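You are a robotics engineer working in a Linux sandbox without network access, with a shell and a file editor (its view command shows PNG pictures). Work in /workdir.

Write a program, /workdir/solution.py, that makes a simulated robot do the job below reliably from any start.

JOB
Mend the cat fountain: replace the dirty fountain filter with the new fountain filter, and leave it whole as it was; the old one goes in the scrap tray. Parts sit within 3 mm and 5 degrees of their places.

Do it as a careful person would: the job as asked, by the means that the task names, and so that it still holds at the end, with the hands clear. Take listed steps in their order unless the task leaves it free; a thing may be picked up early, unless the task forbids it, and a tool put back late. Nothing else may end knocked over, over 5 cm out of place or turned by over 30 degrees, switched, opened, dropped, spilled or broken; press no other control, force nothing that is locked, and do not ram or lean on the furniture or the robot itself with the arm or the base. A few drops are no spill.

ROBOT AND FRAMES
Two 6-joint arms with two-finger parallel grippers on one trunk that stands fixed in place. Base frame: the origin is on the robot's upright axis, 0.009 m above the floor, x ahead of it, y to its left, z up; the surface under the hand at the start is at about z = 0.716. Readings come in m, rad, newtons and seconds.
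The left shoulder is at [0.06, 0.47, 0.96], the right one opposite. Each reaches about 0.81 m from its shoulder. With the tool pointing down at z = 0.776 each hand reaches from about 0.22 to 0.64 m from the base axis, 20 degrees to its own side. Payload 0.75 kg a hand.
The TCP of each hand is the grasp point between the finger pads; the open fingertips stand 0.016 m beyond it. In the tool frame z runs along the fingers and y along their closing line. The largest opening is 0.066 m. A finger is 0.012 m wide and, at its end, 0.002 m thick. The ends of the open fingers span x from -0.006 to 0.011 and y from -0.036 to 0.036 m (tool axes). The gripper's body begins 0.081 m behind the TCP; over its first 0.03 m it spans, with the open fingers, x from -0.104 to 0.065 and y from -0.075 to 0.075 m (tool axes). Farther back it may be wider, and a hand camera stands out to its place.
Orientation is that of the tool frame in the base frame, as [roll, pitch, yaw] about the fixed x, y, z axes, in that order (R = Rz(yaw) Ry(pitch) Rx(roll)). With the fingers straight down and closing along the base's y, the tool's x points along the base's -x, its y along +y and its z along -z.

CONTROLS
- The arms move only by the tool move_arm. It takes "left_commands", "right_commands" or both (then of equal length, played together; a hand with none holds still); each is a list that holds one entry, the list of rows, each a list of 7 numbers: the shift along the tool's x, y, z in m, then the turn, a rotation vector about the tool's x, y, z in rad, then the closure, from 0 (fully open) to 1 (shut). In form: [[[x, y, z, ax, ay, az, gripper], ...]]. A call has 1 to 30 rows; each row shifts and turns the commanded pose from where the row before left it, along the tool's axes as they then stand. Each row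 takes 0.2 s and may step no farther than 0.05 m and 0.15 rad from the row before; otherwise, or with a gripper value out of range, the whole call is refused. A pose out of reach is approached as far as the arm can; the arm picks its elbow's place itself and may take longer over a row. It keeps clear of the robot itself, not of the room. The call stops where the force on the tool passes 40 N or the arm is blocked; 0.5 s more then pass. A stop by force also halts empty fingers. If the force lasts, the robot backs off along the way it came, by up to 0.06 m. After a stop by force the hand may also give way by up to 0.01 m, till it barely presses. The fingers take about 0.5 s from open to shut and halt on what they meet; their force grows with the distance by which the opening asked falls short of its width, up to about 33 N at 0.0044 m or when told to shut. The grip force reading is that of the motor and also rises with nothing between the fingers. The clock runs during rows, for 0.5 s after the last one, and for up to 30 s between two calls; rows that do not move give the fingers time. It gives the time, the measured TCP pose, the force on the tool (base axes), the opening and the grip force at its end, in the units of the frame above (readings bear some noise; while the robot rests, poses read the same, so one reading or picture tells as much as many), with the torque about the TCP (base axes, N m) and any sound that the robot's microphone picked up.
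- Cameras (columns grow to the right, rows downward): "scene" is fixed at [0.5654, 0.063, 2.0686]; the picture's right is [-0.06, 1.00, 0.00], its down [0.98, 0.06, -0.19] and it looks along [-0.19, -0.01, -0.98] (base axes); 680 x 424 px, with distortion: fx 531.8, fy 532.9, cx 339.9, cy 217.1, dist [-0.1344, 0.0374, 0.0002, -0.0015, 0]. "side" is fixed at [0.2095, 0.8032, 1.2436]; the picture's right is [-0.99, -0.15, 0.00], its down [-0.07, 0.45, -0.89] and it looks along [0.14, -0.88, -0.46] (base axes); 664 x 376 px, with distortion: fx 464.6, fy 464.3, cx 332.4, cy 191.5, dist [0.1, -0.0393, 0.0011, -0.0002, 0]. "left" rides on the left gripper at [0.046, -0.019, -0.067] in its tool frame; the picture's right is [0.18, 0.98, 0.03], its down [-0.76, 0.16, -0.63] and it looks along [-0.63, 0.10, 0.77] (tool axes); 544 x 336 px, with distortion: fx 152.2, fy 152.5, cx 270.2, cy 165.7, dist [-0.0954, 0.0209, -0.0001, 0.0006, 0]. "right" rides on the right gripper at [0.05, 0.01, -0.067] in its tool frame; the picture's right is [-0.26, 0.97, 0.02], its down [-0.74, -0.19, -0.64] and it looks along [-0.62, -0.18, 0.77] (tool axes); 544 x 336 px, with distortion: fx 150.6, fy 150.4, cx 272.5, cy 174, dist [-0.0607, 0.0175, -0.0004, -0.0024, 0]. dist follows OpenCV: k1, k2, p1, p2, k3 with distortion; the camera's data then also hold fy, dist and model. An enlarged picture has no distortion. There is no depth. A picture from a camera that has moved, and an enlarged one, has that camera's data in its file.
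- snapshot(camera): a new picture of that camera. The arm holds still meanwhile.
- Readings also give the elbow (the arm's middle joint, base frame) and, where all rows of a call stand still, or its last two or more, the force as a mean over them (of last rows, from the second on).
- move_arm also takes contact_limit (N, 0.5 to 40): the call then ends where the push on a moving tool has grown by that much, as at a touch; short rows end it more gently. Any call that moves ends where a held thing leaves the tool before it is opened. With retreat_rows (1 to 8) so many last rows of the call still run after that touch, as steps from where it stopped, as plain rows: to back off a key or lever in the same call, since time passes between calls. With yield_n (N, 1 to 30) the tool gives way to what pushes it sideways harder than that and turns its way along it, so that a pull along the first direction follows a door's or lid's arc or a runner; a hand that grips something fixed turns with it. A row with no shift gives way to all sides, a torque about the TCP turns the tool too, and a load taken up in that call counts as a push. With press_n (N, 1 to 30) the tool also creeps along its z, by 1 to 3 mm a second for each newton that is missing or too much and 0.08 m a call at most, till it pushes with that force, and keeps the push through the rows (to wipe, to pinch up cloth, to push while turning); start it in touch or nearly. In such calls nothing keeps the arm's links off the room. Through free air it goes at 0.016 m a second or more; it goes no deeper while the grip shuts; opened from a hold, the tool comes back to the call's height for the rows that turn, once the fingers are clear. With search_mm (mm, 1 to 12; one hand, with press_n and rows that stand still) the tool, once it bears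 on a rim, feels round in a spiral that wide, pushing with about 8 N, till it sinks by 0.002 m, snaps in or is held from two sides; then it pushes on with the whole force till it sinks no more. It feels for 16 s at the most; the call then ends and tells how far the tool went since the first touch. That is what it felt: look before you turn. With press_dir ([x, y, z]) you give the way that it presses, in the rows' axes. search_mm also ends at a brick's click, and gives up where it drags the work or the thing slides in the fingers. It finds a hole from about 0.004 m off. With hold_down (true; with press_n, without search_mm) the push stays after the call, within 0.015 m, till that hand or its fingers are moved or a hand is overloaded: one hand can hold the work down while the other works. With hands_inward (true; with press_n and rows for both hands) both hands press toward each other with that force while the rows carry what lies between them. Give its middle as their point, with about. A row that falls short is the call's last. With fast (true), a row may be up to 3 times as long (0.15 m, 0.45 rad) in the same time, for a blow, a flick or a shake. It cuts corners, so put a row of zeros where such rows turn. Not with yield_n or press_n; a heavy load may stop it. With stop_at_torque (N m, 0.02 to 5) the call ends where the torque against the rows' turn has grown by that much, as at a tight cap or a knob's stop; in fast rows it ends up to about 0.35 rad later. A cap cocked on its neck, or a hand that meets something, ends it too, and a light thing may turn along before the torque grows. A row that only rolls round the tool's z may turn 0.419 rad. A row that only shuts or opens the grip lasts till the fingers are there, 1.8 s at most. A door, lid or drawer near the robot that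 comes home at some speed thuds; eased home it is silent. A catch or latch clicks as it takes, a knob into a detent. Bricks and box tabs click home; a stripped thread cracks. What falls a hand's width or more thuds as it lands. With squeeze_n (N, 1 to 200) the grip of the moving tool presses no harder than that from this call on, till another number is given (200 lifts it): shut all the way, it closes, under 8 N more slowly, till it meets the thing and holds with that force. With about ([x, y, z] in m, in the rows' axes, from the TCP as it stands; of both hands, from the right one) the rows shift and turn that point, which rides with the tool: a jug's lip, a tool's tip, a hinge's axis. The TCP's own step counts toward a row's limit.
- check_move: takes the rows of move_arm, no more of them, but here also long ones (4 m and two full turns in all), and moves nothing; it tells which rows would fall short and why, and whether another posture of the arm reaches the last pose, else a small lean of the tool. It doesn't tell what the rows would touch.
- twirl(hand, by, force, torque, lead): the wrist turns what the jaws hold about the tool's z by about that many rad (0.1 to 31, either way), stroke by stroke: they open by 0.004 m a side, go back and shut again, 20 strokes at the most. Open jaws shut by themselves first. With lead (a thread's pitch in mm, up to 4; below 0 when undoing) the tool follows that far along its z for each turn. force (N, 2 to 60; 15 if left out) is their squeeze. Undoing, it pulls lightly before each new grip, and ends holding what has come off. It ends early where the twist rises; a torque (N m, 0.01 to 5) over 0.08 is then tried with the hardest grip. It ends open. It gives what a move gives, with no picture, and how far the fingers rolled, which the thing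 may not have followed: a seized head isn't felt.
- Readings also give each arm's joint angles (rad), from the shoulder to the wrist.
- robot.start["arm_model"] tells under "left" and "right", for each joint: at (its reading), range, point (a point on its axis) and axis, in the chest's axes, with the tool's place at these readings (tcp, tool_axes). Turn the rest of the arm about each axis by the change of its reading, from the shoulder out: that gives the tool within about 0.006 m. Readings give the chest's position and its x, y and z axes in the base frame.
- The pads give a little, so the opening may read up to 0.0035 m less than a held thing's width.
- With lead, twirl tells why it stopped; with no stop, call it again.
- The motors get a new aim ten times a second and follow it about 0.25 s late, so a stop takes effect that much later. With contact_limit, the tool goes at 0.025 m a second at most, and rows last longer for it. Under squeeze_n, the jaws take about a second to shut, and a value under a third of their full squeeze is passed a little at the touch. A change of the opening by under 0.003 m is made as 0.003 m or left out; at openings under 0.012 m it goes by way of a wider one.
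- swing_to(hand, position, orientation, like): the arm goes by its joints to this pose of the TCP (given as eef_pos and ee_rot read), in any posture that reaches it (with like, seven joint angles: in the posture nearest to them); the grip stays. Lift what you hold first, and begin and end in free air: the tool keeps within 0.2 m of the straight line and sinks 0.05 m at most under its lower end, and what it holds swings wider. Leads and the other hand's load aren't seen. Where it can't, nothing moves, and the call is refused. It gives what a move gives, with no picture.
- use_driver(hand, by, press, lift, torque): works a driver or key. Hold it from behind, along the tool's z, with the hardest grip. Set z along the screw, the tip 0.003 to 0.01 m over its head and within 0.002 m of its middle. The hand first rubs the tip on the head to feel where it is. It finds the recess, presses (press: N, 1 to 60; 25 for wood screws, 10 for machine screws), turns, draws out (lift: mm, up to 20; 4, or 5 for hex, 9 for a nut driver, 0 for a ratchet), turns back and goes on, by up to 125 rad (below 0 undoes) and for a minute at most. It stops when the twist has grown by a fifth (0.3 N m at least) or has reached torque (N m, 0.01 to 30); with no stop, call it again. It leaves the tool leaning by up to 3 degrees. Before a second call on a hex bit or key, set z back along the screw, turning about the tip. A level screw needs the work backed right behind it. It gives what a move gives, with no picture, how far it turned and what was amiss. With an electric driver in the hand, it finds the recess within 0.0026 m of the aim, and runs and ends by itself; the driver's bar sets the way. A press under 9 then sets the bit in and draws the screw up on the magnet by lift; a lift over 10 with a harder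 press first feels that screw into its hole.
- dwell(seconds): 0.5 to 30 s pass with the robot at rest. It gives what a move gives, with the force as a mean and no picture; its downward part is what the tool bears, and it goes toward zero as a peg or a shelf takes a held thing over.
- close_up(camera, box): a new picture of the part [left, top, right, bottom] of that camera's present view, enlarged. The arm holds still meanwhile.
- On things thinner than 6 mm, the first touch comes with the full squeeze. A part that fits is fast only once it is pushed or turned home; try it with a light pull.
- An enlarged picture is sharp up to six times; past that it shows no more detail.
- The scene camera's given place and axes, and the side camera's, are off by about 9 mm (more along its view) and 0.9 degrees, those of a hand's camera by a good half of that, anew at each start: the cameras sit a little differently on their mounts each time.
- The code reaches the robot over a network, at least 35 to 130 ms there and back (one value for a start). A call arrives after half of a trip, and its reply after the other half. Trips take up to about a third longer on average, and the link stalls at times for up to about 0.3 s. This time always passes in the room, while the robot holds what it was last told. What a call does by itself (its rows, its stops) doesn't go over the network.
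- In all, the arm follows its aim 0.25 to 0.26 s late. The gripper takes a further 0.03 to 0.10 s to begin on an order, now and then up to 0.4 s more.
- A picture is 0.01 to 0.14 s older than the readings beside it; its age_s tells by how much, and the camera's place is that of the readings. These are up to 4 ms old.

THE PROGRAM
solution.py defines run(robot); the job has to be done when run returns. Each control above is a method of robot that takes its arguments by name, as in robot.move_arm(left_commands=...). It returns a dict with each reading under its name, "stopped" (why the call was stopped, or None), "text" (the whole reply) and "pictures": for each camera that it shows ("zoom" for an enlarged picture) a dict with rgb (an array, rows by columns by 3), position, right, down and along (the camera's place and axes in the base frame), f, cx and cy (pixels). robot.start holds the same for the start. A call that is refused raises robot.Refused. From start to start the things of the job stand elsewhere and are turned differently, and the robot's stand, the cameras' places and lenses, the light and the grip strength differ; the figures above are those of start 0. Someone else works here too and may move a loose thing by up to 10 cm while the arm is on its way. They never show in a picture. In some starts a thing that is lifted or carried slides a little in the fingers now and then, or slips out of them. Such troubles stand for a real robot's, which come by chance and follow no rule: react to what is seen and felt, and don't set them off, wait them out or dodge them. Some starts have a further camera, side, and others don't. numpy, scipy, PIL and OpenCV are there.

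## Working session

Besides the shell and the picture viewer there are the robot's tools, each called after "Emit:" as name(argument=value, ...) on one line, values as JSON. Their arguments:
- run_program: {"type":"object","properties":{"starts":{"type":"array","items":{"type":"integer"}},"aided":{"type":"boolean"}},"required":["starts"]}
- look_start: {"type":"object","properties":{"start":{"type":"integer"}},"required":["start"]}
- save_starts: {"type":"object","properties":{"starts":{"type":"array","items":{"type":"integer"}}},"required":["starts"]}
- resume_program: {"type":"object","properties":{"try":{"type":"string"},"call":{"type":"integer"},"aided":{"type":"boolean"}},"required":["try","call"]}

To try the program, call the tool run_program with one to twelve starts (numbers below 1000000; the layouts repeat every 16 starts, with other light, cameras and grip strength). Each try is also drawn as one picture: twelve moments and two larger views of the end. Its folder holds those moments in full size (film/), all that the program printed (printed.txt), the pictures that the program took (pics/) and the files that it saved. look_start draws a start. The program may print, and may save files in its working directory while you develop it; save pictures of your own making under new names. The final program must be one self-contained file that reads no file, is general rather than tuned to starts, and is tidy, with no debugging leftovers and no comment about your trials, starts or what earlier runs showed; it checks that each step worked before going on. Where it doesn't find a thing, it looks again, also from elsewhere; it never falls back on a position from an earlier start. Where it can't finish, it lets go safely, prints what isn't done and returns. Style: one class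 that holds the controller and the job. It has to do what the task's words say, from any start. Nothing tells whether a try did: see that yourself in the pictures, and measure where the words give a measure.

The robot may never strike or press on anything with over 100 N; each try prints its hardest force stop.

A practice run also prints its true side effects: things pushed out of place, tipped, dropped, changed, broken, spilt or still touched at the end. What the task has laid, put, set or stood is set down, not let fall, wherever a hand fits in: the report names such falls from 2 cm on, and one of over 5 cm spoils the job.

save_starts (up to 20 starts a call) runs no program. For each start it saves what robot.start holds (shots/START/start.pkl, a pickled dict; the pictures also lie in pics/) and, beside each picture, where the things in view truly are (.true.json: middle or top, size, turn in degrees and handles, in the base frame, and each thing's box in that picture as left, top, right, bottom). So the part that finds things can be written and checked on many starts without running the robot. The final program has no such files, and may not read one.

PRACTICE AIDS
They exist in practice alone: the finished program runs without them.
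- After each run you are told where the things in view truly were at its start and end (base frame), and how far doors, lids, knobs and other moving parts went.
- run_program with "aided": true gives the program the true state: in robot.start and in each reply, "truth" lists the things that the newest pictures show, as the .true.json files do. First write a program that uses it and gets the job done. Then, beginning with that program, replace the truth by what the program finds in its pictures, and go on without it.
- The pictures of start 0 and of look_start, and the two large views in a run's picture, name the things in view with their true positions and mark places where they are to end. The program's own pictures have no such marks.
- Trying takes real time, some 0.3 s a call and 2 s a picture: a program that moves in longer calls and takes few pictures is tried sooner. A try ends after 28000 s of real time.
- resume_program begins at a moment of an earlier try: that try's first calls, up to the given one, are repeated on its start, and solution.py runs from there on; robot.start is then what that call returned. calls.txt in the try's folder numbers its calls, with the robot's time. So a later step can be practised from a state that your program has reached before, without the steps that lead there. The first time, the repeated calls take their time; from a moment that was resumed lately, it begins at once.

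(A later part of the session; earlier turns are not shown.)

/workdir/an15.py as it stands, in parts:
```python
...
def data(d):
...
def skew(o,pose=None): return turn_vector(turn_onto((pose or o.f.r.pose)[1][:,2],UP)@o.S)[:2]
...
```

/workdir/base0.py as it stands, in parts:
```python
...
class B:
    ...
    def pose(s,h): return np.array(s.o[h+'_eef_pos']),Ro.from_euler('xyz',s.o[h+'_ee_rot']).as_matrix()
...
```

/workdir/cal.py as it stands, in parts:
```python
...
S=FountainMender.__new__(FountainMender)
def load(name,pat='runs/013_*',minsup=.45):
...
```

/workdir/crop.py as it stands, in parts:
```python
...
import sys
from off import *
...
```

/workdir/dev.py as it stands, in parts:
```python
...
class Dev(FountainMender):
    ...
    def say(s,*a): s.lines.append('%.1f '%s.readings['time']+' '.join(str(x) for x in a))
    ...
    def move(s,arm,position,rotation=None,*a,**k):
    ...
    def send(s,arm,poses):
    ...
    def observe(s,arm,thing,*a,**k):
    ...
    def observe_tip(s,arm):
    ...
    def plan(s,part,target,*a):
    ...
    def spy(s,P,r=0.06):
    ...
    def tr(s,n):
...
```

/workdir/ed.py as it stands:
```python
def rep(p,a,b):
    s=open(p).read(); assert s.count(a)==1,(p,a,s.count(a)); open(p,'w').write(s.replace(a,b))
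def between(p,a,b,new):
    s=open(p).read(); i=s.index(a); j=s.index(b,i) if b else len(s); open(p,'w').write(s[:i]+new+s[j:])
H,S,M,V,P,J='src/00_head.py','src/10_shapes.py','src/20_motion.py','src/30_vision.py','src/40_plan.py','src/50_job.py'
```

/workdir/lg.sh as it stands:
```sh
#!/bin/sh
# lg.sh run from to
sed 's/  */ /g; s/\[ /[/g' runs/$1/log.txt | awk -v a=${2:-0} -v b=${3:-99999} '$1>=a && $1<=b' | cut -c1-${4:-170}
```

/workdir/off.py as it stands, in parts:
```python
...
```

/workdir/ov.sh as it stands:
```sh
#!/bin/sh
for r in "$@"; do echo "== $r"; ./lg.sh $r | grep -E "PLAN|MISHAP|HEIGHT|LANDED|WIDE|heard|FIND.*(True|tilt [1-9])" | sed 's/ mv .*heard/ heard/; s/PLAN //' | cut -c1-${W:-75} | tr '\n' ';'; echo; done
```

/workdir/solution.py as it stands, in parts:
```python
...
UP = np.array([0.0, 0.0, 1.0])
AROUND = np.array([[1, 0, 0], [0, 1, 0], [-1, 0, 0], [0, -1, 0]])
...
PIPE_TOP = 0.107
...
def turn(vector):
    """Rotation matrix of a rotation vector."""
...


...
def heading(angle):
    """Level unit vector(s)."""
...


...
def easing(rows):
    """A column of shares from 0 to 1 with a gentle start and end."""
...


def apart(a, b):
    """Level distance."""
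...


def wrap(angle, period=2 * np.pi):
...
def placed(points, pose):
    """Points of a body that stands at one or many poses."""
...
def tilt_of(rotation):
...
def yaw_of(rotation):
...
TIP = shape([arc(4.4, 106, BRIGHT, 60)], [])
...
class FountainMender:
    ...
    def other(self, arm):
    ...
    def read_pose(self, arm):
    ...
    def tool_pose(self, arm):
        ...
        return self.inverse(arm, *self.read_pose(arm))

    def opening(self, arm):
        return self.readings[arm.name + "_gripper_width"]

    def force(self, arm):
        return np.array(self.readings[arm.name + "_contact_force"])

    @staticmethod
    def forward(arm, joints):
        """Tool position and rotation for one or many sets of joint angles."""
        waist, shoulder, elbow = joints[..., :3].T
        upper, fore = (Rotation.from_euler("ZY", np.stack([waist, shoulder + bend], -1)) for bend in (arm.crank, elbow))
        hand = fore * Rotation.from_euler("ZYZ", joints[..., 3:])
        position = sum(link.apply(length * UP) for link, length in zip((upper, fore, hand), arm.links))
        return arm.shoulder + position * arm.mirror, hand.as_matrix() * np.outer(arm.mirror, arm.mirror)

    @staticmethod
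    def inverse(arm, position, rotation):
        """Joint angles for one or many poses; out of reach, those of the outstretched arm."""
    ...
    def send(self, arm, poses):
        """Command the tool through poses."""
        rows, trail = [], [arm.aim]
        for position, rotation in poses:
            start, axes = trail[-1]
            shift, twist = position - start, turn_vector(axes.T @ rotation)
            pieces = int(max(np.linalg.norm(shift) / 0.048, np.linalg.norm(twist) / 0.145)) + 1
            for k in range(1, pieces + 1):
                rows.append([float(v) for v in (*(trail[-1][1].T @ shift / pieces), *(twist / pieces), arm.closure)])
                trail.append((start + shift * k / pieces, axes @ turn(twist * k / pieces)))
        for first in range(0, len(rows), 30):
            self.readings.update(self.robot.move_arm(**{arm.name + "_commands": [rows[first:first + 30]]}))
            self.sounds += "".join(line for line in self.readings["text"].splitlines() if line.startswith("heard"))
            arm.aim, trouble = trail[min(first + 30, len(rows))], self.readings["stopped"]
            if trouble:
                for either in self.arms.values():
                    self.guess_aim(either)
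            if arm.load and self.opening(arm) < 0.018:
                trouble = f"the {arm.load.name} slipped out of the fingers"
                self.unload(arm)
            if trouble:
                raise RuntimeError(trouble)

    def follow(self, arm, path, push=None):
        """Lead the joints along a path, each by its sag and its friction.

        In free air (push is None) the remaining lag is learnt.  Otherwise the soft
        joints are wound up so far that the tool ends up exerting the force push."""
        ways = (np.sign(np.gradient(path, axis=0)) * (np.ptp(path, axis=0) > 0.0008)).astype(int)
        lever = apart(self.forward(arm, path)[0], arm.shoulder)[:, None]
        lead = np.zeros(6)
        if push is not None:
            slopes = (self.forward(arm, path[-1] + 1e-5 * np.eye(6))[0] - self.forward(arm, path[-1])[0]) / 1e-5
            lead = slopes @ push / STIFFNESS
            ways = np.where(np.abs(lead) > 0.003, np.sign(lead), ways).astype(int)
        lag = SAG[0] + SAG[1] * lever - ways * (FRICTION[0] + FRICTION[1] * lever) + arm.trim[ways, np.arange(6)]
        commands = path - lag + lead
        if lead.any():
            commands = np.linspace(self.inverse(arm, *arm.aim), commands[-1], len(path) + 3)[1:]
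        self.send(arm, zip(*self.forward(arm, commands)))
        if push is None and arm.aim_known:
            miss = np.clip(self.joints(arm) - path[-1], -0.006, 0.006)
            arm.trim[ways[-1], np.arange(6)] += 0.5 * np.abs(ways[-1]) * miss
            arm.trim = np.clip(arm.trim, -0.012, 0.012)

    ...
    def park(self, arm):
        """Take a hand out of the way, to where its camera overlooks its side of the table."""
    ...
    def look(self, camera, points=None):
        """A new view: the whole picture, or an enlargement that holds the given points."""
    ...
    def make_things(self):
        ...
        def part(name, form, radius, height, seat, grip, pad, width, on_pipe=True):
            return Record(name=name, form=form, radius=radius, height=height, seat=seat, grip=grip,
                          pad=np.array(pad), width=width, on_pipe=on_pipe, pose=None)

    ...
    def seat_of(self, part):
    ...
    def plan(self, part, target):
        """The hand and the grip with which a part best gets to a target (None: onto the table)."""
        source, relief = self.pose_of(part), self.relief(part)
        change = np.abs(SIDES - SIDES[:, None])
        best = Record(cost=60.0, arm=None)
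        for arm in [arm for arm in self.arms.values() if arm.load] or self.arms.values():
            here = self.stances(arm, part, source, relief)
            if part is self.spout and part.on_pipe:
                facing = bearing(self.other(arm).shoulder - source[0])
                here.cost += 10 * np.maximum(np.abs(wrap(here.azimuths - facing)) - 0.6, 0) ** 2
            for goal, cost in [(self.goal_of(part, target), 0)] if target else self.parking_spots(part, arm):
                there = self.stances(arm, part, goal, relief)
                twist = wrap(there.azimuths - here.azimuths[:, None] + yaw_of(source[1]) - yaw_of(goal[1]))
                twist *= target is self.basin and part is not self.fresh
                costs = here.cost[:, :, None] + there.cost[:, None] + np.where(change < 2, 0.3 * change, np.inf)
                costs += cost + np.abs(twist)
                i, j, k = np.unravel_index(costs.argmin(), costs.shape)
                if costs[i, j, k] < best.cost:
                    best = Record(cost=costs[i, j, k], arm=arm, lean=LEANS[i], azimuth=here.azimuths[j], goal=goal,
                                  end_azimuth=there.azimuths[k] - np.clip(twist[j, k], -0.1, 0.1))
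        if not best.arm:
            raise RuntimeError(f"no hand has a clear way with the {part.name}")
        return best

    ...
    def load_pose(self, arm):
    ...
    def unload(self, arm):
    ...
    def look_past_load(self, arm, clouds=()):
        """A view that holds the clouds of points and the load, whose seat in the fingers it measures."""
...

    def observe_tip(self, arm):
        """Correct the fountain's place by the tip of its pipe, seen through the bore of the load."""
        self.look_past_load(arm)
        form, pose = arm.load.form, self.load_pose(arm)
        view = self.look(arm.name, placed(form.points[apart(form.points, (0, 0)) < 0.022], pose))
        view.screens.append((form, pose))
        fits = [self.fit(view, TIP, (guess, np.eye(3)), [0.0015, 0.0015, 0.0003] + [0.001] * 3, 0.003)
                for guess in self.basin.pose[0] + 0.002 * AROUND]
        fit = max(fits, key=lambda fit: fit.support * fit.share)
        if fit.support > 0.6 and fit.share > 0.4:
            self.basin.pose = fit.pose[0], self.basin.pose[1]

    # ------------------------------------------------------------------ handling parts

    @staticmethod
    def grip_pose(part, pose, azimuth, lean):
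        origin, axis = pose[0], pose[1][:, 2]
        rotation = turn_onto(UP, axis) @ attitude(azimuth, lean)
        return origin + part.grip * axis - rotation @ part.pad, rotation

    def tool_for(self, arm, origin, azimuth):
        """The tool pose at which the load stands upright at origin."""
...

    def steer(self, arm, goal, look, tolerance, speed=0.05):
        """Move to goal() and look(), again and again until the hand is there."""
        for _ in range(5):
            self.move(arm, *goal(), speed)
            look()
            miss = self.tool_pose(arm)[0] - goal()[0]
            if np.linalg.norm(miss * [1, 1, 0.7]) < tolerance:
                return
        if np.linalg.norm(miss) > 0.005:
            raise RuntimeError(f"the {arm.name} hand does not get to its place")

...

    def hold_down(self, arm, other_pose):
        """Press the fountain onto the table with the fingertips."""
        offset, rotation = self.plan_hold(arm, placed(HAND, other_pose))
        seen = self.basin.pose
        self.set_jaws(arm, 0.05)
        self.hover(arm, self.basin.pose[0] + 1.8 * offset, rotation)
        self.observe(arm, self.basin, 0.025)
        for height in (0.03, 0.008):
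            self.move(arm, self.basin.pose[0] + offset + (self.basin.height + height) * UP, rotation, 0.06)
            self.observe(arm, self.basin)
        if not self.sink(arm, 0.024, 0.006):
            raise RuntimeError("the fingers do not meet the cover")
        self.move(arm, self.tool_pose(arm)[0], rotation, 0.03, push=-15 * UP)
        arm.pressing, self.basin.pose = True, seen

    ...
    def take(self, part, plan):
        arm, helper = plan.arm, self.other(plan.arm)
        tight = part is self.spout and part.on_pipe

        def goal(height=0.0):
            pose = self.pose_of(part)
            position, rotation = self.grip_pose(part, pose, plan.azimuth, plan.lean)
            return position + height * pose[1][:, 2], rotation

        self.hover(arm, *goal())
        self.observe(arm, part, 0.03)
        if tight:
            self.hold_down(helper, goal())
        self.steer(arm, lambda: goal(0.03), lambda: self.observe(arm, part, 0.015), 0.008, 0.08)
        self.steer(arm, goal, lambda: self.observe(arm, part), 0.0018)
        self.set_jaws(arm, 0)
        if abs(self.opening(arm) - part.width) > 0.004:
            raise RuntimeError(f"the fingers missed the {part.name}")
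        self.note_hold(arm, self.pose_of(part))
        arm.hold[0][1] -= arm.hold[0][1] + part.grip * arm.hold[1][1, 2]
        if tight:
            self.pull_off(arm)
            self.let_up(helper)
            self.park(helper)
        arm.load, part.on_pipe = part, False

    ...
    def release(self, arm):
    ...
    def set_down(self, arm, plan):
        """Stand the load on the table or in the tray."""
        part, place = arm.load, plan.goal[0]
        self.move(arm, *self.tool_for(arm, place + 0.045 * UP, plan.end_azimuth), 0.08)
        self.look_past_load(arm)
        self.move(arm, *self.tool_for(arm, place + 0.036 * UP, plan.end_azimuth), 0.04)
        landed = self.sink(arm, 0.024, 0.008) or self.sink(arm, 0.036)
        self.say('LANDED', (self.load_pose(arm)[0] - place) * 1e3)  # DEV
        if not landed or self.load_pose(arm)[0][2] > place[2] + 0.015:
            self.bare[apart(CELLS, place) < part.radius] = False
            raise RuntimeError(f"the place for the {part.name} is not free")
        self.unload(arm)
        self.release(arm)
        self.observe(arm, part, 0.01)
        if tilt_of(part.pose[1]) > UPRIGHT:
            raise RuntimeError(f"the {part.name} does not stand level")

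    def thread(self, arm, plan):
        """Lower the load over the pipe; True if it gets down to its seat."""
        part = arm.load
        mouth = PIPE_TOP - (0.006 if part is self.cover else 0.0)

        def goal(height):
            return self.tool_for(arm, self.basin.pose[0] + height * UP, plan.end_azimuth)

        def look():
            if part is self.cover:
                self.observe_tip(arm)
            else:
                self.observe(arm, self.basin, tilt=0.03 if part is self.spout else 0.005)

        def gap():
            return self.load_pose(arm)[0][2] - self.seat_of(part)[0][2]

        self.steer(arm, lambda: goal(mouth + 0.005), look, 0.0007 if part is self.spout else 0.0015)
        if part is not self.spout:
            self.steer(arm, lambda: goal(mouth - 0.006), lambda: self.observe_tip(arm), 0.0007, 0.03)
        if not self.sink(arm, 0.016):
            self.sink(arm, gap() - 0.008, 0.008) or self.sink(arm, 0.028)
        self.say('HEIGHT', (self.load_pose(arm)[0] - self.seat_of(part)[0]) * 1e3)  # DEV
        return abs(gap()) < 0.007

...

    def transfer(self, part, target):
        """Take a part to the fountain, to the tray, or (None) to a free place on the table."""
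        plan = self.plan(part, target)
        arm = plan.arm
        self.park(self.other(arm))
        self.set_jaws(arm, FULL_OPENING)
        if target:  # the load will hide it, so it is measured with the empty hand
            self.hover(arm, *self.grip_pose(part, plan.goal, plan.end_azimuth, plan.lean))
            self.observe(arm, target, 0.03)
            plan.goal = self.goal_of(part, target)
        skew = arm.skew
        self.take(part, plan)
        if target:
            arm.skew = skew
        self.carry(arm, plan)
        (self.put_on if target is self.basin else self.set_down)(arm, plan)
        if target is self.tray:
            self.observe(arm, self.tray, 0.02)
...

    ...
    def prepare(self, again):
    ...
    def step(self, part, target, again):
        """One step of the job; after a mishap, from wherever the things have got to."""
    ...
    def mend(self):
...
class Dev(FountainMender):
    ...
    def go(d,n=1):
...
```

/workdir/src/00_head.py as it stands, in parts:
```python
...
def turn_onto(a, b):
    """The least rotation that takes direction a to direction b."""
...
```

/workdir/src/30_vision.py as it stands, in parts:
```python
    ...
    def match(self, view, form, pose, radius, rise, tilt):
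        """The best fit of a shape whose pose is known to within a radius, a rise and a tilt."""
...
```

```bash
cd /workdir && cat runs/017_start1/log.txt
```

```text
5.4   travel l err [-0.3  0.3  1.1] q [-0.2 -0.5  2.  -0.   1.7 -1.4] 
10.1   travel r err [-0.3  0.7 -1. ] q [-0.2 -0.5  2.   0.   1.7 -1.4] 
19.8   travel r err [1.2 0.5 0.8] q [0.6 0.3 1.7 0.3 0.8 2.3] 
36.3 EXP cycle
 [[ -0.6  -1.1  -0.2  -0.5   0.4   0.2]
 [ -1.   -0.9  -0.9  -0.9  -1.2  -0.6]
 [-10.2 -10.5 -11.2 -10.2 -10.1  -9.7]]
47.7 EXP down
 [[  0.1   0.2  -0.2  -0.   -0.1   0.2  -1.   -0.3  -0.2  -0.2   0.2  -0.5  -0.2  -0.1   0.1]
 [ -0.5  -0.3  -0.6  -0.4  -0.3  -0.3  -0.1  -0.3  -0.1  -0.1  -0.3  -0.2  -0.3  -0.2  -0.3]
 [-11.  -11.9 -13.  -14.2 -14.9 -15.9 -17.1 -18.3 -19.5 -19.5 -20.2 -21.8 -22.6 -23.6 -24.4]]
75.3 EXP radial
 [[  0.1   0.2   0.2  -0.   -0.   -0.1   0.3   1.3   1.5   3.7   4.    4.2   4.2   4.2   4.2   4.2   4.2   4.2   2.9   1.3   1.2   1.2   0.   -0.3  -1.4  -2.8  -2.8  -3.5  -4.5  -5.8  -5.8  -7.4
   -8.   -8.5  -9.3 -10. ]
 [ -0.3  -0.3  -0.3  -0.4  -0.4  -0.1  -0.2  -0.5  -0.5  -0.8  -0.8  -0.8  -0.7  -0.7  -0.7  -0.7  -0.7  -0.7  -0.3  -0.3  -0.3  -0.3  -0.2  -0.2   0.1   0.1   0.1   0.2   0.    0.1   0.1   0.3
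    0.3   0.3  -0.2  -0.1]
 [-24.4 -26.7 -26.7 -28.8 -28.8 -29.8 -30.6 -30.5 -30.5 -29.8 -29.7 -30.1 -30.7 -30.7 -30.7 -30.7 -30.7 -30.7 -31.9 -33.8 -33.9 -33.9 -35.1 -35.5 -36.8 -38.6 -38.8 -39.8 -40.4 -41.9 -41.9 -43.2
  -42.5 -41.7 -42.1 -42.4]]
96.6 EXP tang
 [[-10.   -9.8 -10.1 -10.1 -10.  -10.   -9.8  -9.8  -9.8  -9.9  -9.9  -9.9  -9.9  -9.9  -9.9  -9.9  -9.9  -9.8  -9.8  -9.8  -9.8 -10.  -10.  -10.  -10.  -10.   -9.9  -9.8]
 [ -0.1  -0.2  -0.2   0.1   0.5   0.5   1.8   1.8   1.8   3.1   3.1   3.1   3.1   2.8   2.8   2.8   2.6   0.6   0.6   0.6   0.1  -0.5  -0.9  -1.1  -1.7  -2.3  -2.8  -3.5]
 [-42.4 -42.4 -42.6 -42.6 -42.6 -42.6 -42.8 -42.8 -42.8 -42.3 -42.4 -42.4 -42.4 -42.4 -42.4 -42.4 -42.4 -42.2 -42.2 -42.2 -42.2 -41.9 -41.9 -41.9 -42.1 -42.1 -42.  -41.9]]
106.8 EXP dwell
 [[ -9.8  -9.8  -9.8  -9.8]
 [ -3.5  -3.5  -3.5  -3.5]
 [-41.9 -41.9 -41.9 -41.9]]
```

```bash
cd /workdir && python3 - <<'EOF'
from ed import *
rep(M,'+= 0.5 * np.abs(ways[-1]) * miss','+= 0.7 * np.abs(ways[-1]) * miss')
rep(M,'arm.trim = np.clip(arm.trim, -0.012, 0.012)','arm.trim = np.clip(arm.trim, -0.025, 0.025)')
rep(M,'''    @staticmethod
    def strain''','''    def arrive(self, arm, position, rotation, speed=0.06):
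        """Come down to a pose with a short run-up of every joint, so that friction acts the same each time."""
        goal, above = (self.inverse(arm, position + rise * UP, arm.skew.T @ rotation) for rise in (0, 0.008))
        run_up = np.where(goal < above - 0.0005, -1, 1) * np.maximum(np.abs(goal - above), 0.008)
        place, axes = self.forward(arm, goal - run_up)
        self.move(arm, place, arm.skew @ axes, speed)
        self.follow(arm, goal - run_up * (1 - easing(2)))

    def sink(self, arm, depth, step=0.004):
        """Go on downward in steps; True as soon as the hand meets something."""
        heights = [self.read_pose(arm)[0][2]]
        for count in range(1, round(depth / step) + 1):
            self.send(arm, [(arm.aim[0] - share * step * UP, arm.aim[1]) for share in (0.5, 1)])
            heights.append(self.read_pose(arm)[0][2])
            if heights[-2] - heights[-1] < 0.4 * step and heights[0] - heights[-1] < count * step - 0.004:
                return True
        return False

    @staticmethod
    def strain''')
between(J,'    def steer(self','    def hold_down','''    def steer(self, arm, go, goal, look, tolerance):
        """go() to goal() and look(), again and again until the hand is there."""
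        for _ in range(6):
            go(arm, *goal(), 0.06)
            look()
            miss = self.tool_pose(arm)[0] - goal()[0]
            if apart(miss, (0, 0)) < tolerance and abs(miss[2]) < max(tolerance, 0.002):
                return
        if np.linalg.norm(miss) > 0.005:
            raise RuntimeError(f"the {arm.name} hand does not get to its place")

''')
rep(J,'''            self.move(arm, self.basin.pose[0] + offset + (self.basin.height + height) * UP, rotation, 0.06)''','''            self.arrive(arm, self.basin.pose[0] + offset + (self.basin.height + height) * UP, rotation)''')
rep(J,'self.sink(arm, 0.024, 0.006)','self.sink(arm, 0.03, 0.006)')
rep(J,'self.steer(arm, lambda: goal(0.03), lambda: self.observe(arm, part, 0.015), 0.008, 0.08)','self.steer(arm, self.move, lambda: goal(0.03), lambda: self.observe(arm, part, 0.015), 0.008)')
rep(J,'self.steer(arm, goal, lambda','self.steer(arm, self.move, goal, lambda')
rep(J,'''        self.move(arm, *self.tool_for(arm, place + 0.045 * UP, plan.end_azimuth), 0.08)
        self.look_past_load(arm)
        self.move(arm, *self.tool_for(arm, place + 0.036 * UP, plan.end_azimuth), 0.04)
''','''        self.move(arm, *self.tool_for(arm, place + 0.05 * UP, plan.end_azimuth), 0.08)
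        self.look_past_load(arm)
        self.arrive(arm, *self.tool_for(arm, place + 0.036 * UP, plan.end_azimuth))
''')
between(J,'    def thread(self','        self.unload(arm)\n        part.on_pipe = True','''    def off_seat(self, arm):
        return self.load_pose(arm)[0] - self.seat_of(arm.load)[0]

    def aim_at_pipe(self, arm):
        """Measure the fountain by all that the load leaves in sight."""
        if arm.load is not self.cover:
            self.observe(arm, self.basin, tilt=0.03 if arm.load is self.spout else 0.005, support=0.45)
        if arm.load is not self.spout:
            self.observe_tip(arm)

    def thread(self, arm, azimuth):
        """Lower the load over the pipe.  Where it catches on top of it, lift it and aim anew."""
        part, correction = arm.load, np.zeros(3)
        mouth = PIPE_TOP - (0.006 if part is self.cover else 0.0)
        for attempt in range(10):
            aside = 0.0006 * (attempt // 2) ** 0.5 * heading(2.4 * attempt)
            offset = correction + aside + (mouth + 0.004) * UP
            self.steer(arm, self.arrive, lambda: self.tool_for(arm, self.basin.pose[0] + offset, azimuth),
                       lambda: self.aim_at_pipe(arm), 0.0006)
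            caught = self.sink(arm, 0.012)
            if part is not self.spout:
                self.observe_tip(arm)
            self.say('IN', self.off_seat(arm) * 1e3, aside * 1e3)  # DEV
            correction[:2] += np.clip(0.6 * (aside - self.off_seat(arm))[:2], -0.001, 0.001)
            if not caught and not self.sink(arm, 0.016):
                self.sink(arm, self.off_seat(arm)[2] + 0.02, 0.005)
            self.say('HEIGHT', self.off_seat(arm) * 1e3)  # DEV
            if self.off_seat(arm)[2] < 0.6 * min(mouth - part.seat, 0.025) or "snap" in self.sounds:
                return
            rise = mouth + 0.006 - part.seat - self.off_seat(arm)[2]
            self.move(arm, self.tool_pose(arm)[0] + rise * UP, None, 0.04, push=np.zeros(3))
        raise RuntimeError(f"the {part.name} does not go onto the pipe")

    def twist_home(self, arm):
        """Turn the load a little to and fro until it sinks into its seat."""
        for angle in np.diff(np.radians([0, 4, -4, 8, -8, 12, -12])):
            if self.off_seat(arm)[2] < 0.003:
                return
            twist, lever = turn(angle * UP), self.tool_pose(arm)[0] - self.load_pose(arm)[0]
            position, rotation = arm.aim
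            self.send(arm, [(position + (turn(a * UP) - np.eye(3)) @ lever, turn(a * arm.skew[2]) @ rotation)
                            for a in np.linspace(0, angle, 2 + int(abs(angle) / 0.02))])
            self.say('TWIST', np.degrees(angle).round(), self.off_seat(arm) * 1e3, self.force(arm))  # DEV
            self.move(arm, self.tool_pose(arm)[0] - 0.002 * UP, None, push=np.zeros(3))
            self.sink(arm, 0.02)
            self.say('HEIGHT', self.off_seat(arm) * 1e3)  # DEV

    def put_on(self, arm, plan):
        """Put the load on the pipe, press it home if it is the spout, and see that it sits."""
        part, self.sounds = arm.load, ""
        self.thread(arm, plan.end_azimuth)
        if part is not self.spout:
            self.twist_home(arm)
''')
EOF
cat > e10.py <<'EOF'
def main(s):
    s.prepare(False); s.step(s.spout,None,False)
    part=s.cover; plan=s.plan(part,None); arm=plan.arm; s.park(s.other(arm)); s.take(part,plan); s.sounds=''
    def tru():
        s.spy(s.basin.pose[0]+.08*UP,.1); b,tb=s.tr('basin'); c,tc=s.tr('cover'); return 'basin',b*1e3,tb['yaw'],'cover',(c-b)*1e3,tc['yaw'],tc['tilt']
    for n,yaw in enumerate([0,4,8,11,15,19,23,-6,-10]):
        az=plan.azimuth+np.radians(yaw)
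        s.move(arm,s.tool_pose(arm)[0]+(0.055-s.off_seat(arm)[2])*UP,None,.04)
        s.say('EXP',yaw); s.thread(arm,az); s.say('EXP  threaded',*tru())
        if s.off_seat(arm)[2]>=.003: s.twist_home(arm); s.say('EXP  end',*tru())
EOF
cat src/*.py dev.py e10.py > solution.py
```

```text
(no output)
```

Emit:
run_program(starts=[0,1], aided=true)

```text
start 0: the program ran to its end; ended at 107 s after 75 calls; force stops 0; side effects: none; picture: runs/018_start0/film.png
truly, at the start (base frame, m): cat fountain basin middle [0.408, 0.036, 0.77], turned -103.0 degrees; new fountain filter middle [0.35, 0.242, 0.73], turned 140.0 degrees; fountain cover middle [0.408, 0.036, 0.798], turned -103.0 degrees; flower spout middle [0.408, 0.036, 0.828], turned -103.0 degrees; scrap top [0.475, -0.134, 0.72], turned -85.0 degrees; scrap tray middle [0.475, -0.134, 0.731], turned -85.0 degrees; leaflet middle [0.645, 0.035, 0.812], turned -95.0 degrees
truly, at the end (base frame, m): cat fountain basin middle [0.409, 0.035, 0.77], turned -103.0 degrees; new fountain filter middle [0.35, 0.242, 0.73], turned 140.0 degrees; fountain cover middle [0.408, 0.035, 0.798], turned -102.0 degrees; flower spout middle [0.491, 0.194, 0.732], turned -84.0 degrees; scrap top [0.475, -0.134, 0.72], turned -85.0 degrees; scrap tray middle [0.475, -0.134, 0.731], turned -85.0 degrees; leaflet middle [0.645, 0.035, 0.812], turned -95.0 degrees
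the cover slipped out of the fingers

start 1: the program ran to its end; ended at 253 s after 298 calls; force stops 0; side effects: cf top is still touched; picture: runs/018_start1/film.png
truly, at the start (base frame, m): cat fountain basin middle [0.435, -0.15, 0.775], turned -90.0 degrees; new fountain filter middle [0.464, 0.003, 0.735], turned 97.0 degrees; fountain cover middle [0.435, -0.15, 0.804], turned -90.0 degrees; flower spout middle [0.435, -0.15, 0.833], turned -90.0 degrees; scrap top [0.356, -0.328, 0.725], turned -95.0 degrees; scrap tray middle [0.356, -0.328, 0.736], turned -95.0 degrees; leaflet middle [0.646, -0.291, 0.817], turned -87.0 degrees; nose cone middle [0.534, 0.346, 0.731], turned -94.0 degrees
truly, at the end (base frame, m): cat fountain basin middle [0.445, -0.141, 0.775], turned -90.0 degrees; new fountain filter middle [0.464, 0.003, 0.735], turned 97.0 degrees; fountain cover middle [0.431, -0.153, 0.84], turned -81.0 degrees; flower spout middle [0.26, -0.106, 0.737], turned -70.0 degrees; dirty fountain filter middle [0.445, -0.141, 0.775], turned -90.0 degrees; scrap top [0.356, -0.328, 0.725], turned -95.0 degrees; scrap tray middle [0.356, -0.328, 0.736], turned -95.0 degrees; leaflet middle [0.646, -0.291, 0.817], turned -87.0 degrees
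the cover does not go onto the pipe
```

```bash
cd /workdir && for r in 0 1; do ./lg.sh 018_start$r 0 9999 260| grep -E "EXP|TROUBLE| IN |HEIGHT|TWIST" | cut -d' ' -f2- | sed 's/\[-*0\. -*0\. 0\.\]//' | tr '\n' ';' | sed 's/;EXP \([-0-9]\)/\n\1/g'; echo; done
```

```text
TROUBLE the cover slipped out of the fingers;
EXP 0;IN [-0.5 0.2 23.6] ;HEIGHT [-0.2 0.8 -0.2];EXP threaded basin [436. -149. 721.] -89.0 cover [1. 1. 70.] -89.0 0
4;IN [-0. -0.6 25.1] ;HEIGHT [2. 2.4 3.3];EXP threaded basin [439. -146. 721.] -89.0 cover [0. 0. 68.] -85.0 3;TWIST 4.0 [2.6 2.1 2.9] [-11.7 -6.3 11.3];HEIGHT [4.1 3.7 3.1];TWIST -8.0 [7.1 6.3 2.9] [6.5 2.6 15.3];HEIGHT [8.8 8.4 3. ];EXP end basin [445. -141. 721.] -90.0 cover [1. 0. 69.] -89.0 2
8;IN [2.6 3.4 31.6] ;HEIGHT [2.6 3.4 31.6];IN [0. 1.5 31. ] ;HEIGHT [0. 1.5 31. ];IN [0.7 0.2 31.3] [0.1 -0.6 0. ];HEIGHT [0.7 0.2 31.3];IN [0.7 0. 31.2] [0.4 0.5 0. ];HEIGHT [0.7 0. 31.2];IN [-1.4 0.9 31.3] [-0.8 -0.1 0. ];HEIGHT [-1.4 0.9 31.3];IN [-0.7 -1.7 31.3] [0.7 -0.5 0. ];HEIGHT [-0.7 -1.7 31.3];IN [0.3 0.4 31.2] [-0.3 1. 0. ];HEIGHT [0.3 0.4 31.2];IN [0.2 0.4 31.3] [-0.5 -0.9 0. ];HEIGHT [0.2 0.4 31.3];IN [1.2 0.1 31.2] [1.1 0.4 0. ];HEIGHT [1.2 0.1 31.2];IN [-1.2 -0.1 31. ] [-1.1 0.5 0. ];HEIGHT [-1.2 -0.1 31. ];TROUBLE the cover does not go onto the pipe;
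```

```bash
cd /workdir && cat > an19.py <<'EOF'
from cal import *
import an15
for d in sorted(glob.glob('runs/015_*'))+['runs/014_start3','runs/014_start13']:
    D=an15.data(d); k=[i for i,o in enumerate(D) if o.f.name=='FILLED'][-1]; a=D[k]; b=[o for o in D[k:] if o.f.name=='COVERED'][0]; Z=[]
    for o in(a,b):
        o.v.rgb=o.v.rgb.astype(np.float32); r=S.match(o.v,globals()[o.f.name],o.f.r.pose,0,.008,.04); L=turn_onto(r.pose[1][:,2],UP); Z.append((o.p+L@(r.pose[0]-o.p))[2]); Z.append(np.degrees(an15.skew(o,r.pose)))
    print(d,'dz %.1f'%((Z[2]-Z[0])*1e3),Z[3]-Z[1])
EOF
python3 an19.py
```

```text
runs/015_start0 dz 5.9 [2.7  0.36]
runs/015_start1 dz 1.6 [0.63 0.55]
runs/015_start2 dz 1.6 [-0.87 -1.15]
runs/015_start5 dz 5.0 [-0.81  2.35]
runs/015_start6 dz 1.6 [ 0.75 -1.14]
runs/015_start8 dz 1.7 [0.35 0.98]
runs/014_start3 dz 2.6 [-0.52 -0.93]
runs/014_start13 dz 1.6 [1.14 0.61]
```

```bash
cd /workdir && python3 - <<'EOF'
from ed import *
rep(M,'def sink(self, arm, depth, step=0.004)','def sink(self, arm, depth, step=0.003)')
rep(M,'< 0.4 * step and heights[0] - heights[-1] < count * step - 0.004:','< 0.4 * step and heights[0] - heights[-1] < count * step - 0.003:')
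between(J,'    def observe_tip(self','    # ------------------------------------------------------------------ handling','''    def observe_tip(self, arm):
        """Correct the fountain's place by the tip of its pipe, if that shows in the bore of the load."""
        form, pose = arm.load.form, self.load_pose(arm)
        view = self.look(arm.name, placed(form.points[apart(form.points, (0, 0)) < 0.022], pose))
        view.screens.append((form, pose))
        guesses = self.basin.pose[0] + np.vstack([0.002 * AROUND, 0.005 * heading(np.arange(6) * np.pi / 3)])
        fits = [self.fit(view, TIP, (guess, np.eye(3)), [0.0015, 0.0015, 0.0003] + [0.001] * 3, 0.003)
                for guess in guesses]
        fit = max(fits, key=lambda fit: fit.support * fit.share)
        seen = fit.support > 0.55 and fit.share > 0.4
        if seen:
            self.basin.pose = fit.pose[0], self.basin.pose[1]
        return seen

''')
between(J,'    def aim_at_pipe(self','    def transfer(self','''    def aim_at_pipe(self, arm):
        """Measure the fountain by all that the load leaves in sight."""
        if arm.load is self.cover:
            self.look_past_load(arm)
        else:
            self.observe(arm, self.basin, tilt=0.03 if arm.load is self.spout else 0.005, support=0.45)
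        if arm.load is not self.spout:
            self.observe_tip(arm)

    def thread(self, arm, azimuth):
        """Lower the load over the pipe.  Where it catches on top of it, lift it and aim anew."""
        part, correction = arm.load, np.zeros(3)
        mouth = PIPE_TOP - (0.006 if part is self.cover else 0.0)
        for attempt in range(10):
            aside = 0.0006 * (attempt // 2) ** 0.5 * heading(2.4 * attempt)
            offset = correction + aside + (mouth + 0.004) * UP
            self.steer(arm, self.arrive, lambda: self.tool_for(arm, self.basin.pose[0] + offset, azimuth),
                       lambda: self.aim_at_pipe(arm), 0.0006)
            caught = self.sink(arm, 0.012)
            if part is not self.spout and not self.observe_tip(arm) and caught:
                break
            self.say('IN', self.off_seat(arm) * 1e3, aside * 1e3)  # DEV
            correction[:2] += np.clip(0.6 * (aside - self.off_seat(arm))[:2], -0.001, 0.001)
            if not caught:
                self.sink(arm, self.off_seat(arm)[2] + 0.02)
            self.say('HEIGHT', self.off_seat(arm) * 1e3)  # DEV
            if self.off_seat(arm)[2] < min(0.6 * (mouth - part.seat), 0.01) or "snap" in self.sounds:
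                return
            rise = mouth + 0.006 - part.seat - self.off_seat(arm)[2]
            self.move(arm, self.tool_pose(arm)[0] + rise * UP, None, 0.04, push=np.zeros(3))
        raise RuntimeError(f"the {part.name} does not go onto the pipe")

    def leave_on_pipe(self, arm):
        """Press the load home if it is the spout, let go, and see that the fountain looks right."""
        part = arm.load
        self.basin.pose = self.basin.pose[0] + self.off_seat(arm) * [1, 1, 0], self.basin.pose[1]
        self.unload(arm)
        part.on_pipe = True
        if part is self.spout:
            position, rotation = self.tool_pose(arm)
            for force in (4, 8, 12, 16, 20, 24):
                if "snap" not in self.sounds:
                    self.move(arm, position, rotation, push=-force * UP)
            self.move(arm, self.tool_pose(arm)[0], rotation, push=-UP)
        self.release(arm)
        self.observe(arm, self.basin, 0.015, support=0.65)
        if part is self.spout and "snap" not in self.sounds:
            raise RuntimeError("the spout did not snap home")

    def settle_cover(self, plan, height, skew):
        """While the cover's lip rides on the rim of the basin, lift the cover a little and turn it."""
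        arm, limit = plan.arm, 0.0055
        for angle in (0.2, -0.2, -0.1, 0.2, None):
            proud = self.basin.pose[0][2] - height + self.cover.radius * tilt_of(arm.skew @ skew.T)
            self.say('PROUD %.1f' % (proud * 1e3))  # DEV
            if proud < limit:
                return
            if angle is None:
                raise RuntimeError("the cover does not lie flat")
            limit, plan.azimuth = max(limit, proud - 0.0025), plan.end_azimuth - angle / 2
            self.take(self.cover, plan)
            arm.skew = skew
            self.move(arm, self.tool_pose(arm)[0] + 0.008 * UP, None, 0.03, push=np.zeros(3))
            self.arrive(arm, *self.tool_for(arm, self.load_pose(arm)[0] - 0.004 * UP, plan.azimuth + angle))
            self.sink(arm, 0.027)
            self.leave_on_pipe(arm)

    def put_on(self, arm, plan):
        part, self.sounds = arm.load, ""
        self.thread(arm, plan.end_azimuth)
        height, skew = self.basin.pose[0][2], arm.skew
        self.leave_on_pipe(arm)
        if part is self.cover:
            self.settle_cover(plan, height, skew)

''')
rep(J,'''        skew = arm.skew
        self.take(part, plan)
''','''        skew = arm.skew
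        if part.on_pipe:
            part.taken_by = plan
        self.take(part, plan)
''')
rep(P,'on_pipe=on_pipe, pose=None)','on_pipe=on_pipe, pose=None, taken_by=None)')
rep(P,'''                twist = wrap(there.azimuths - here.azimuths[:, None] + yaw_of(source[1]) - yaw_of(goal[1]))
                twist *= target is self.basin and part is not self.fresh
''','''                twist = np.zeros_like(change)
                if target is self.basin and part.taken_by:  # put back just as it was taken
                    twist = wrap(there.azimuths - here.azimuths[:, None] + yaw_of(source[1]) - yaw_of(goal[1]))
                    there.cost += 2 * np.abs(wrap(there.azimuths - part.taken_by.azimuth)) + 2 * (arm is not part.taken_by.arm)
''')
rep(P,'costs += cost + np.abs(twist)','costs += cost + 3 * np.abs(twist)')
EOF
sed -i 's/PLAN|MISHAP|HEIGHT|LANDED/PLAN|MISHAP|HEIGHT|PROUD/' ov.sh
cat > e12.py <<'EOF'
def main(s):
    plan0=s.plan
    def plan(part,target):
        p=plan0(part,target)
        if part is s.cover and target is s.basin: p.end_azimuth+=np.radians(11)
        if part is s.spout and target is s.basin: p.end_azimuth+=np.radians(20)
        return p
    s.plan=plan; s.mend(); s.spy(s.basin.pose[0]+.08*UP,.1)
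EOF
cat src/*.py dev.py e12.py > solution.py; python3 crop.py 015_start5:116 1 300 1.5
```

```text
(no output)
```

Emit:
run_program(starts=[0,1,5], aided=true)

```text
start 0: the program ran to its end; ended at 588 s after 515 calls; force stops 0; side effects: none; picture: runs/019_start0/film.png
truly, at the start (base frame, m): cat fountain basin middle [0.408, 0.036, 0.77], turned -103.0 degrees; new fountain filter middle [0.35, 0.242, 0.73], turned 140.0 degrees; fountain cover middle [0.408, 0.036, 0.798], turned -103.0 degrees; flower spout middle [0.408, 0.036, 0.828], turned -103.0 degrees; scrap top [0.475, -0.134, 0.72], turned -85.0 degrees; scrap tray middle [0.475, -0.134, 0.731], turned -85.0 degrees; leaflet middle [0.645, 0.035, 0.812], turned -95.0 degrees
truly, at the end (base frame, m): cat fountain basin middle [0.395, 0.054, 0.77], turned -105.0 degrees; new fountain filter middle [0.395, 0.054, 0.77], turned 129.0 degrees; fountain cover middle [0.395, 0.054, 0.798], turned -77.0 degrees; flower spout middle [0.395, 0.054, 0.828], turned -88.0 degrees; dirty fountain filter middle [0.461, -0.136, 0.734], turned -111.0 degrees; scrap top [0.475, -0.134, 0.72], turned -85.0 degrees
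Mishap: the cover does not go onto the pipe.
The fountain is mended.

start 1: the program ran to its end; ended at 338 s after 296 calls; force stops 0; side effects: none; picture: runs/019_start1/film.png
truly, at the start (base frame, m): cat fountain basin middle [0.435, -0.15, 0.775], turned -90.0 degrees; new fountain filter middle [0.464, 0.003, 0.735], turned 97.0 degrees; fountain cover middle [0.435, -0.15, 0.804], turned -90.0 degrees; flower spout middle [0.435, -0.15, 0.833], turned -90.0 degrees; scrap top [0.356, -0.328, 0.725], turned -95.0 degrees; scrap tray middle [0.356, -0.328, 0.736], turned -95.0 degrees; leaflet middle [0.646, -0.291, 0.817], turned -87.0 degrees; nose cone middle [0.534, 0.346, 0.731], turned -94.0 degrees
truly, at the end (base frame, m): cat fountain basin middle [0.439, -0.152, 0.775], turned -91.0 degrees; new fountain filter middle [0.439, -0.151, 0.775], turned 72.0 degrees; fountain cover middle [0.439, -0.152, 0.804], turned -72.0 degrees; flower spout middle [0.439, -0.152, 0.833], turned -72.0 degrees; dirty fountain filter middle [0.345, -0.332, 0.739], turned -104.0 degrees; scrap top [0.356, -0.328, 0.725], turned -95.0 degrees; scrap tray middle [0.356, -0.328, 0.736], turned -95.0 degrees
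The fountain is mended.

start 5: the program ran to its end; ended at 717 s after 610 calls; force stops 0; side effects: none; picture: runs/019_start5/film.png
truly, at the start (base frame, m): cat fountain basin middle [0.355, -0.015, 0.774], turned -110.0 degrees; new fountain filter middle [0.372, 0.199, 0.734], turned 22.0 degrees; fountain cover middle [0.355, -0.015, 0.802], turned -110.0 degrees; flower spout middle [0.355, -0.015, 0.832], turned -110.0 degrees; scrap top [0.408, -0.198, 0.724], turned -107.0 degrees; leaflet middle [0.596, 0.077, 0.816], turned -89.0 degrees; scrap tray middle [0.408, -0.198, 0.735], turned -107.0 degrees
truly, at the end (base frame, m): cat fountain basin middle [0.356, -0.017, 0.774], turned -109.0 degrees; new fountain filter middle [0.356, -0.017, 0.774], turned -2.0 degrees; fountain cover middle [0.356, -0.018, 0.802], turned -88.0 degrees; flower spout middle [0.356, -0.017, 0.832], turned -89.0 degrees; dirty fountain filter middle [0.402, -0.203, 0.738], turned -91.0 degrees; scrap top [0.408, -0.199, 0.724], turned -107.0 degrees; nose cone middle [0.496, 0.442, 0.73], turned -120.0 degrees
Mishap: the cover does not go onto the pipe.
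Mishap: the cover does not go onto the pipe.
Mishap: the cover does not go onto the pipe.
Mishap: the flower spout is not seen as it should be.
The fountain is mended.
```

```bash
cd /workdir && W=62 ./ov.sh 019_start0 019_start1 019_start5
```

```text
== 019_start0
11.1 flower spout left cost 5.3 [24. -99.9 -81.5] [500. 200. 7;22.9 flower spout left cost 5.2 [24. -111.1 -92.6] [490. 195. ;55.1 heard: pop;89.3 cover left cost 5.5 [24. 18.8 66.5] [390. 450. 712.1];130.3 dirty filter right cost 5.3 [24. 85.1 79.6] [471.6 -129.;179.7 new filter left cost 4.0 [24. -107.6 -121.2] [409. 35.7 ;261.1 HEIGHT [-1.2 0.6 0.5];265.2 cover left cost 3.9 [24. 67.1 20.7] [404.9 40.4 780.2];319.9 MISHAP the cover does not go onto the pipe;321.2 cover left cost 2.9 [24. 29.4 68.7] [410. 400. 712.1];373.9 cover left cost 4.1 [24. 69.2 22.6] [406. 41. 781.1];420.1 HEIGHT [-0.9 1.5 33.6];441.9 HEIGHT [-0.3 1.3 33.6];463.1 HEIGHT [-2.1 3.1 33.2];494.2 HEIGHT [-0.6 -0. 9. ];498.4 PROUD 13.4;516.9 PROUD 4.4;516.9 flower spout left cost 4.7 [24. -82.6 -107.1] [399.6 56.;566.5 HEIGHT [0.1 -0.5 0.8];569.4 heard: snap;
== 019_start1
11.3 flower spout right cost 5.6 [24. 91.4 111.7] [265. -90. 7;21.9 flower spout right cost 5.4 [24. 100.8 120.3] [260. -120.;51.2 heard: pop;85.6 cover right cost 8.9 [24. 70.8 84.4] [300. 30. 720.5];116.4 dirty filter right cost 3.5 [24. 130.9 116.6] [354.4 -32;136.8 load 34 0.75/0.72 WIDE grip-pad [0.4 -0.3 0.8] turn [-0.;153.3 new filter right cost 5.6 [24. 19.6 0.7] [432.9 -149.2 7;215.1 HEIGHT [1.5 0.7 -0.2];219.0 cover right cost 4.9 [24. 84.3 70.5] [437.6 -147.6 789.4;263.9 HEIGHT [-0.8 0.1 8.2];267.8 PROUD 13.8;285.7 PROUD 4.0;285.7 flower spout right cost 4.8 [24. 120.4 101.1] [437.5 -15;320.4 HEIGHT [0.4 -0.1 0.7];323.2 heard: snap;
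== 019_start5
10.8 flower spout left cost 5.1 [24. -128.7 -98.2] [330. 325. ;21.2 flower spout left cost 5.1 [24. -128.6 -100. ] [320. 320.;55.0 heard: pop;92.6 cover left cost 6.2 [24. 1.5 93.2] [340. 590. 724.1];139.1 dirty filter right cost 4.4 [24. 127. 148.3] [408.3 -194;164.7 load 34 0.77/0.73 WIDE grip-pad [0.7 -0.4 0.3] turn [0.1;182.1 new filter left cost 4.2 [24. -100.8 -118.9] [352.1 -13.;258.7 HEIGHT [0. -2.8 0.5];263.6 cover left cost 3.9 [24. 93.5 2.9] [357.1 -15. 789.7];322.0 MISHAP the cover does not go onto the pipe;323.3 cover left cost 3.8 [24. 10.9 93.2] [340. 590. 724.1];356.4 cover left cost 3.9 [24. 91.8 1.2] [357.1 -14.9 793.1];404.6 MISHAP the cover does not go onto the pipe;405.9 cover left cost 6.0 [24. 12. 30.9] [405. 190. 724.1];438.7 FIND flower spout views 123 124 0.69 [309.7 333.5 743.7];438.7 cover left cost 4.7 [24. 30. 0.1] [357. -14.9 793.1];486.9 HEIGHT [0.1 0.7 32.7];496.9 MISHAP the cover does not go onto the pipe;498.2 cover left cost 3.8 [24. 11. 93.2] [340. 590. 724.1];531.1 FIND flower spout views 165 166 0.67 [309.7 333.5 743.7];531.1 cover left cost 4.0 [24. 92. -1.5] [357. -15. 793.1];591.2 HEIGHT [1.3 1.4 7.3];595.2 PROUD 12.6;614.7 PROUD 2.4;614.7 flower spout left cost 3.7 [24. -98.7 -128.5] [360. -14.;630.5 MISHAP the flower spout is not seen as it should be;641.2 flower spout left cost 3.9 [24. -99.9 -129.5] [357.6 -18;696.7 HEIGHT [-0.8 0.6 1.4];699.6 heard: snap;
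```

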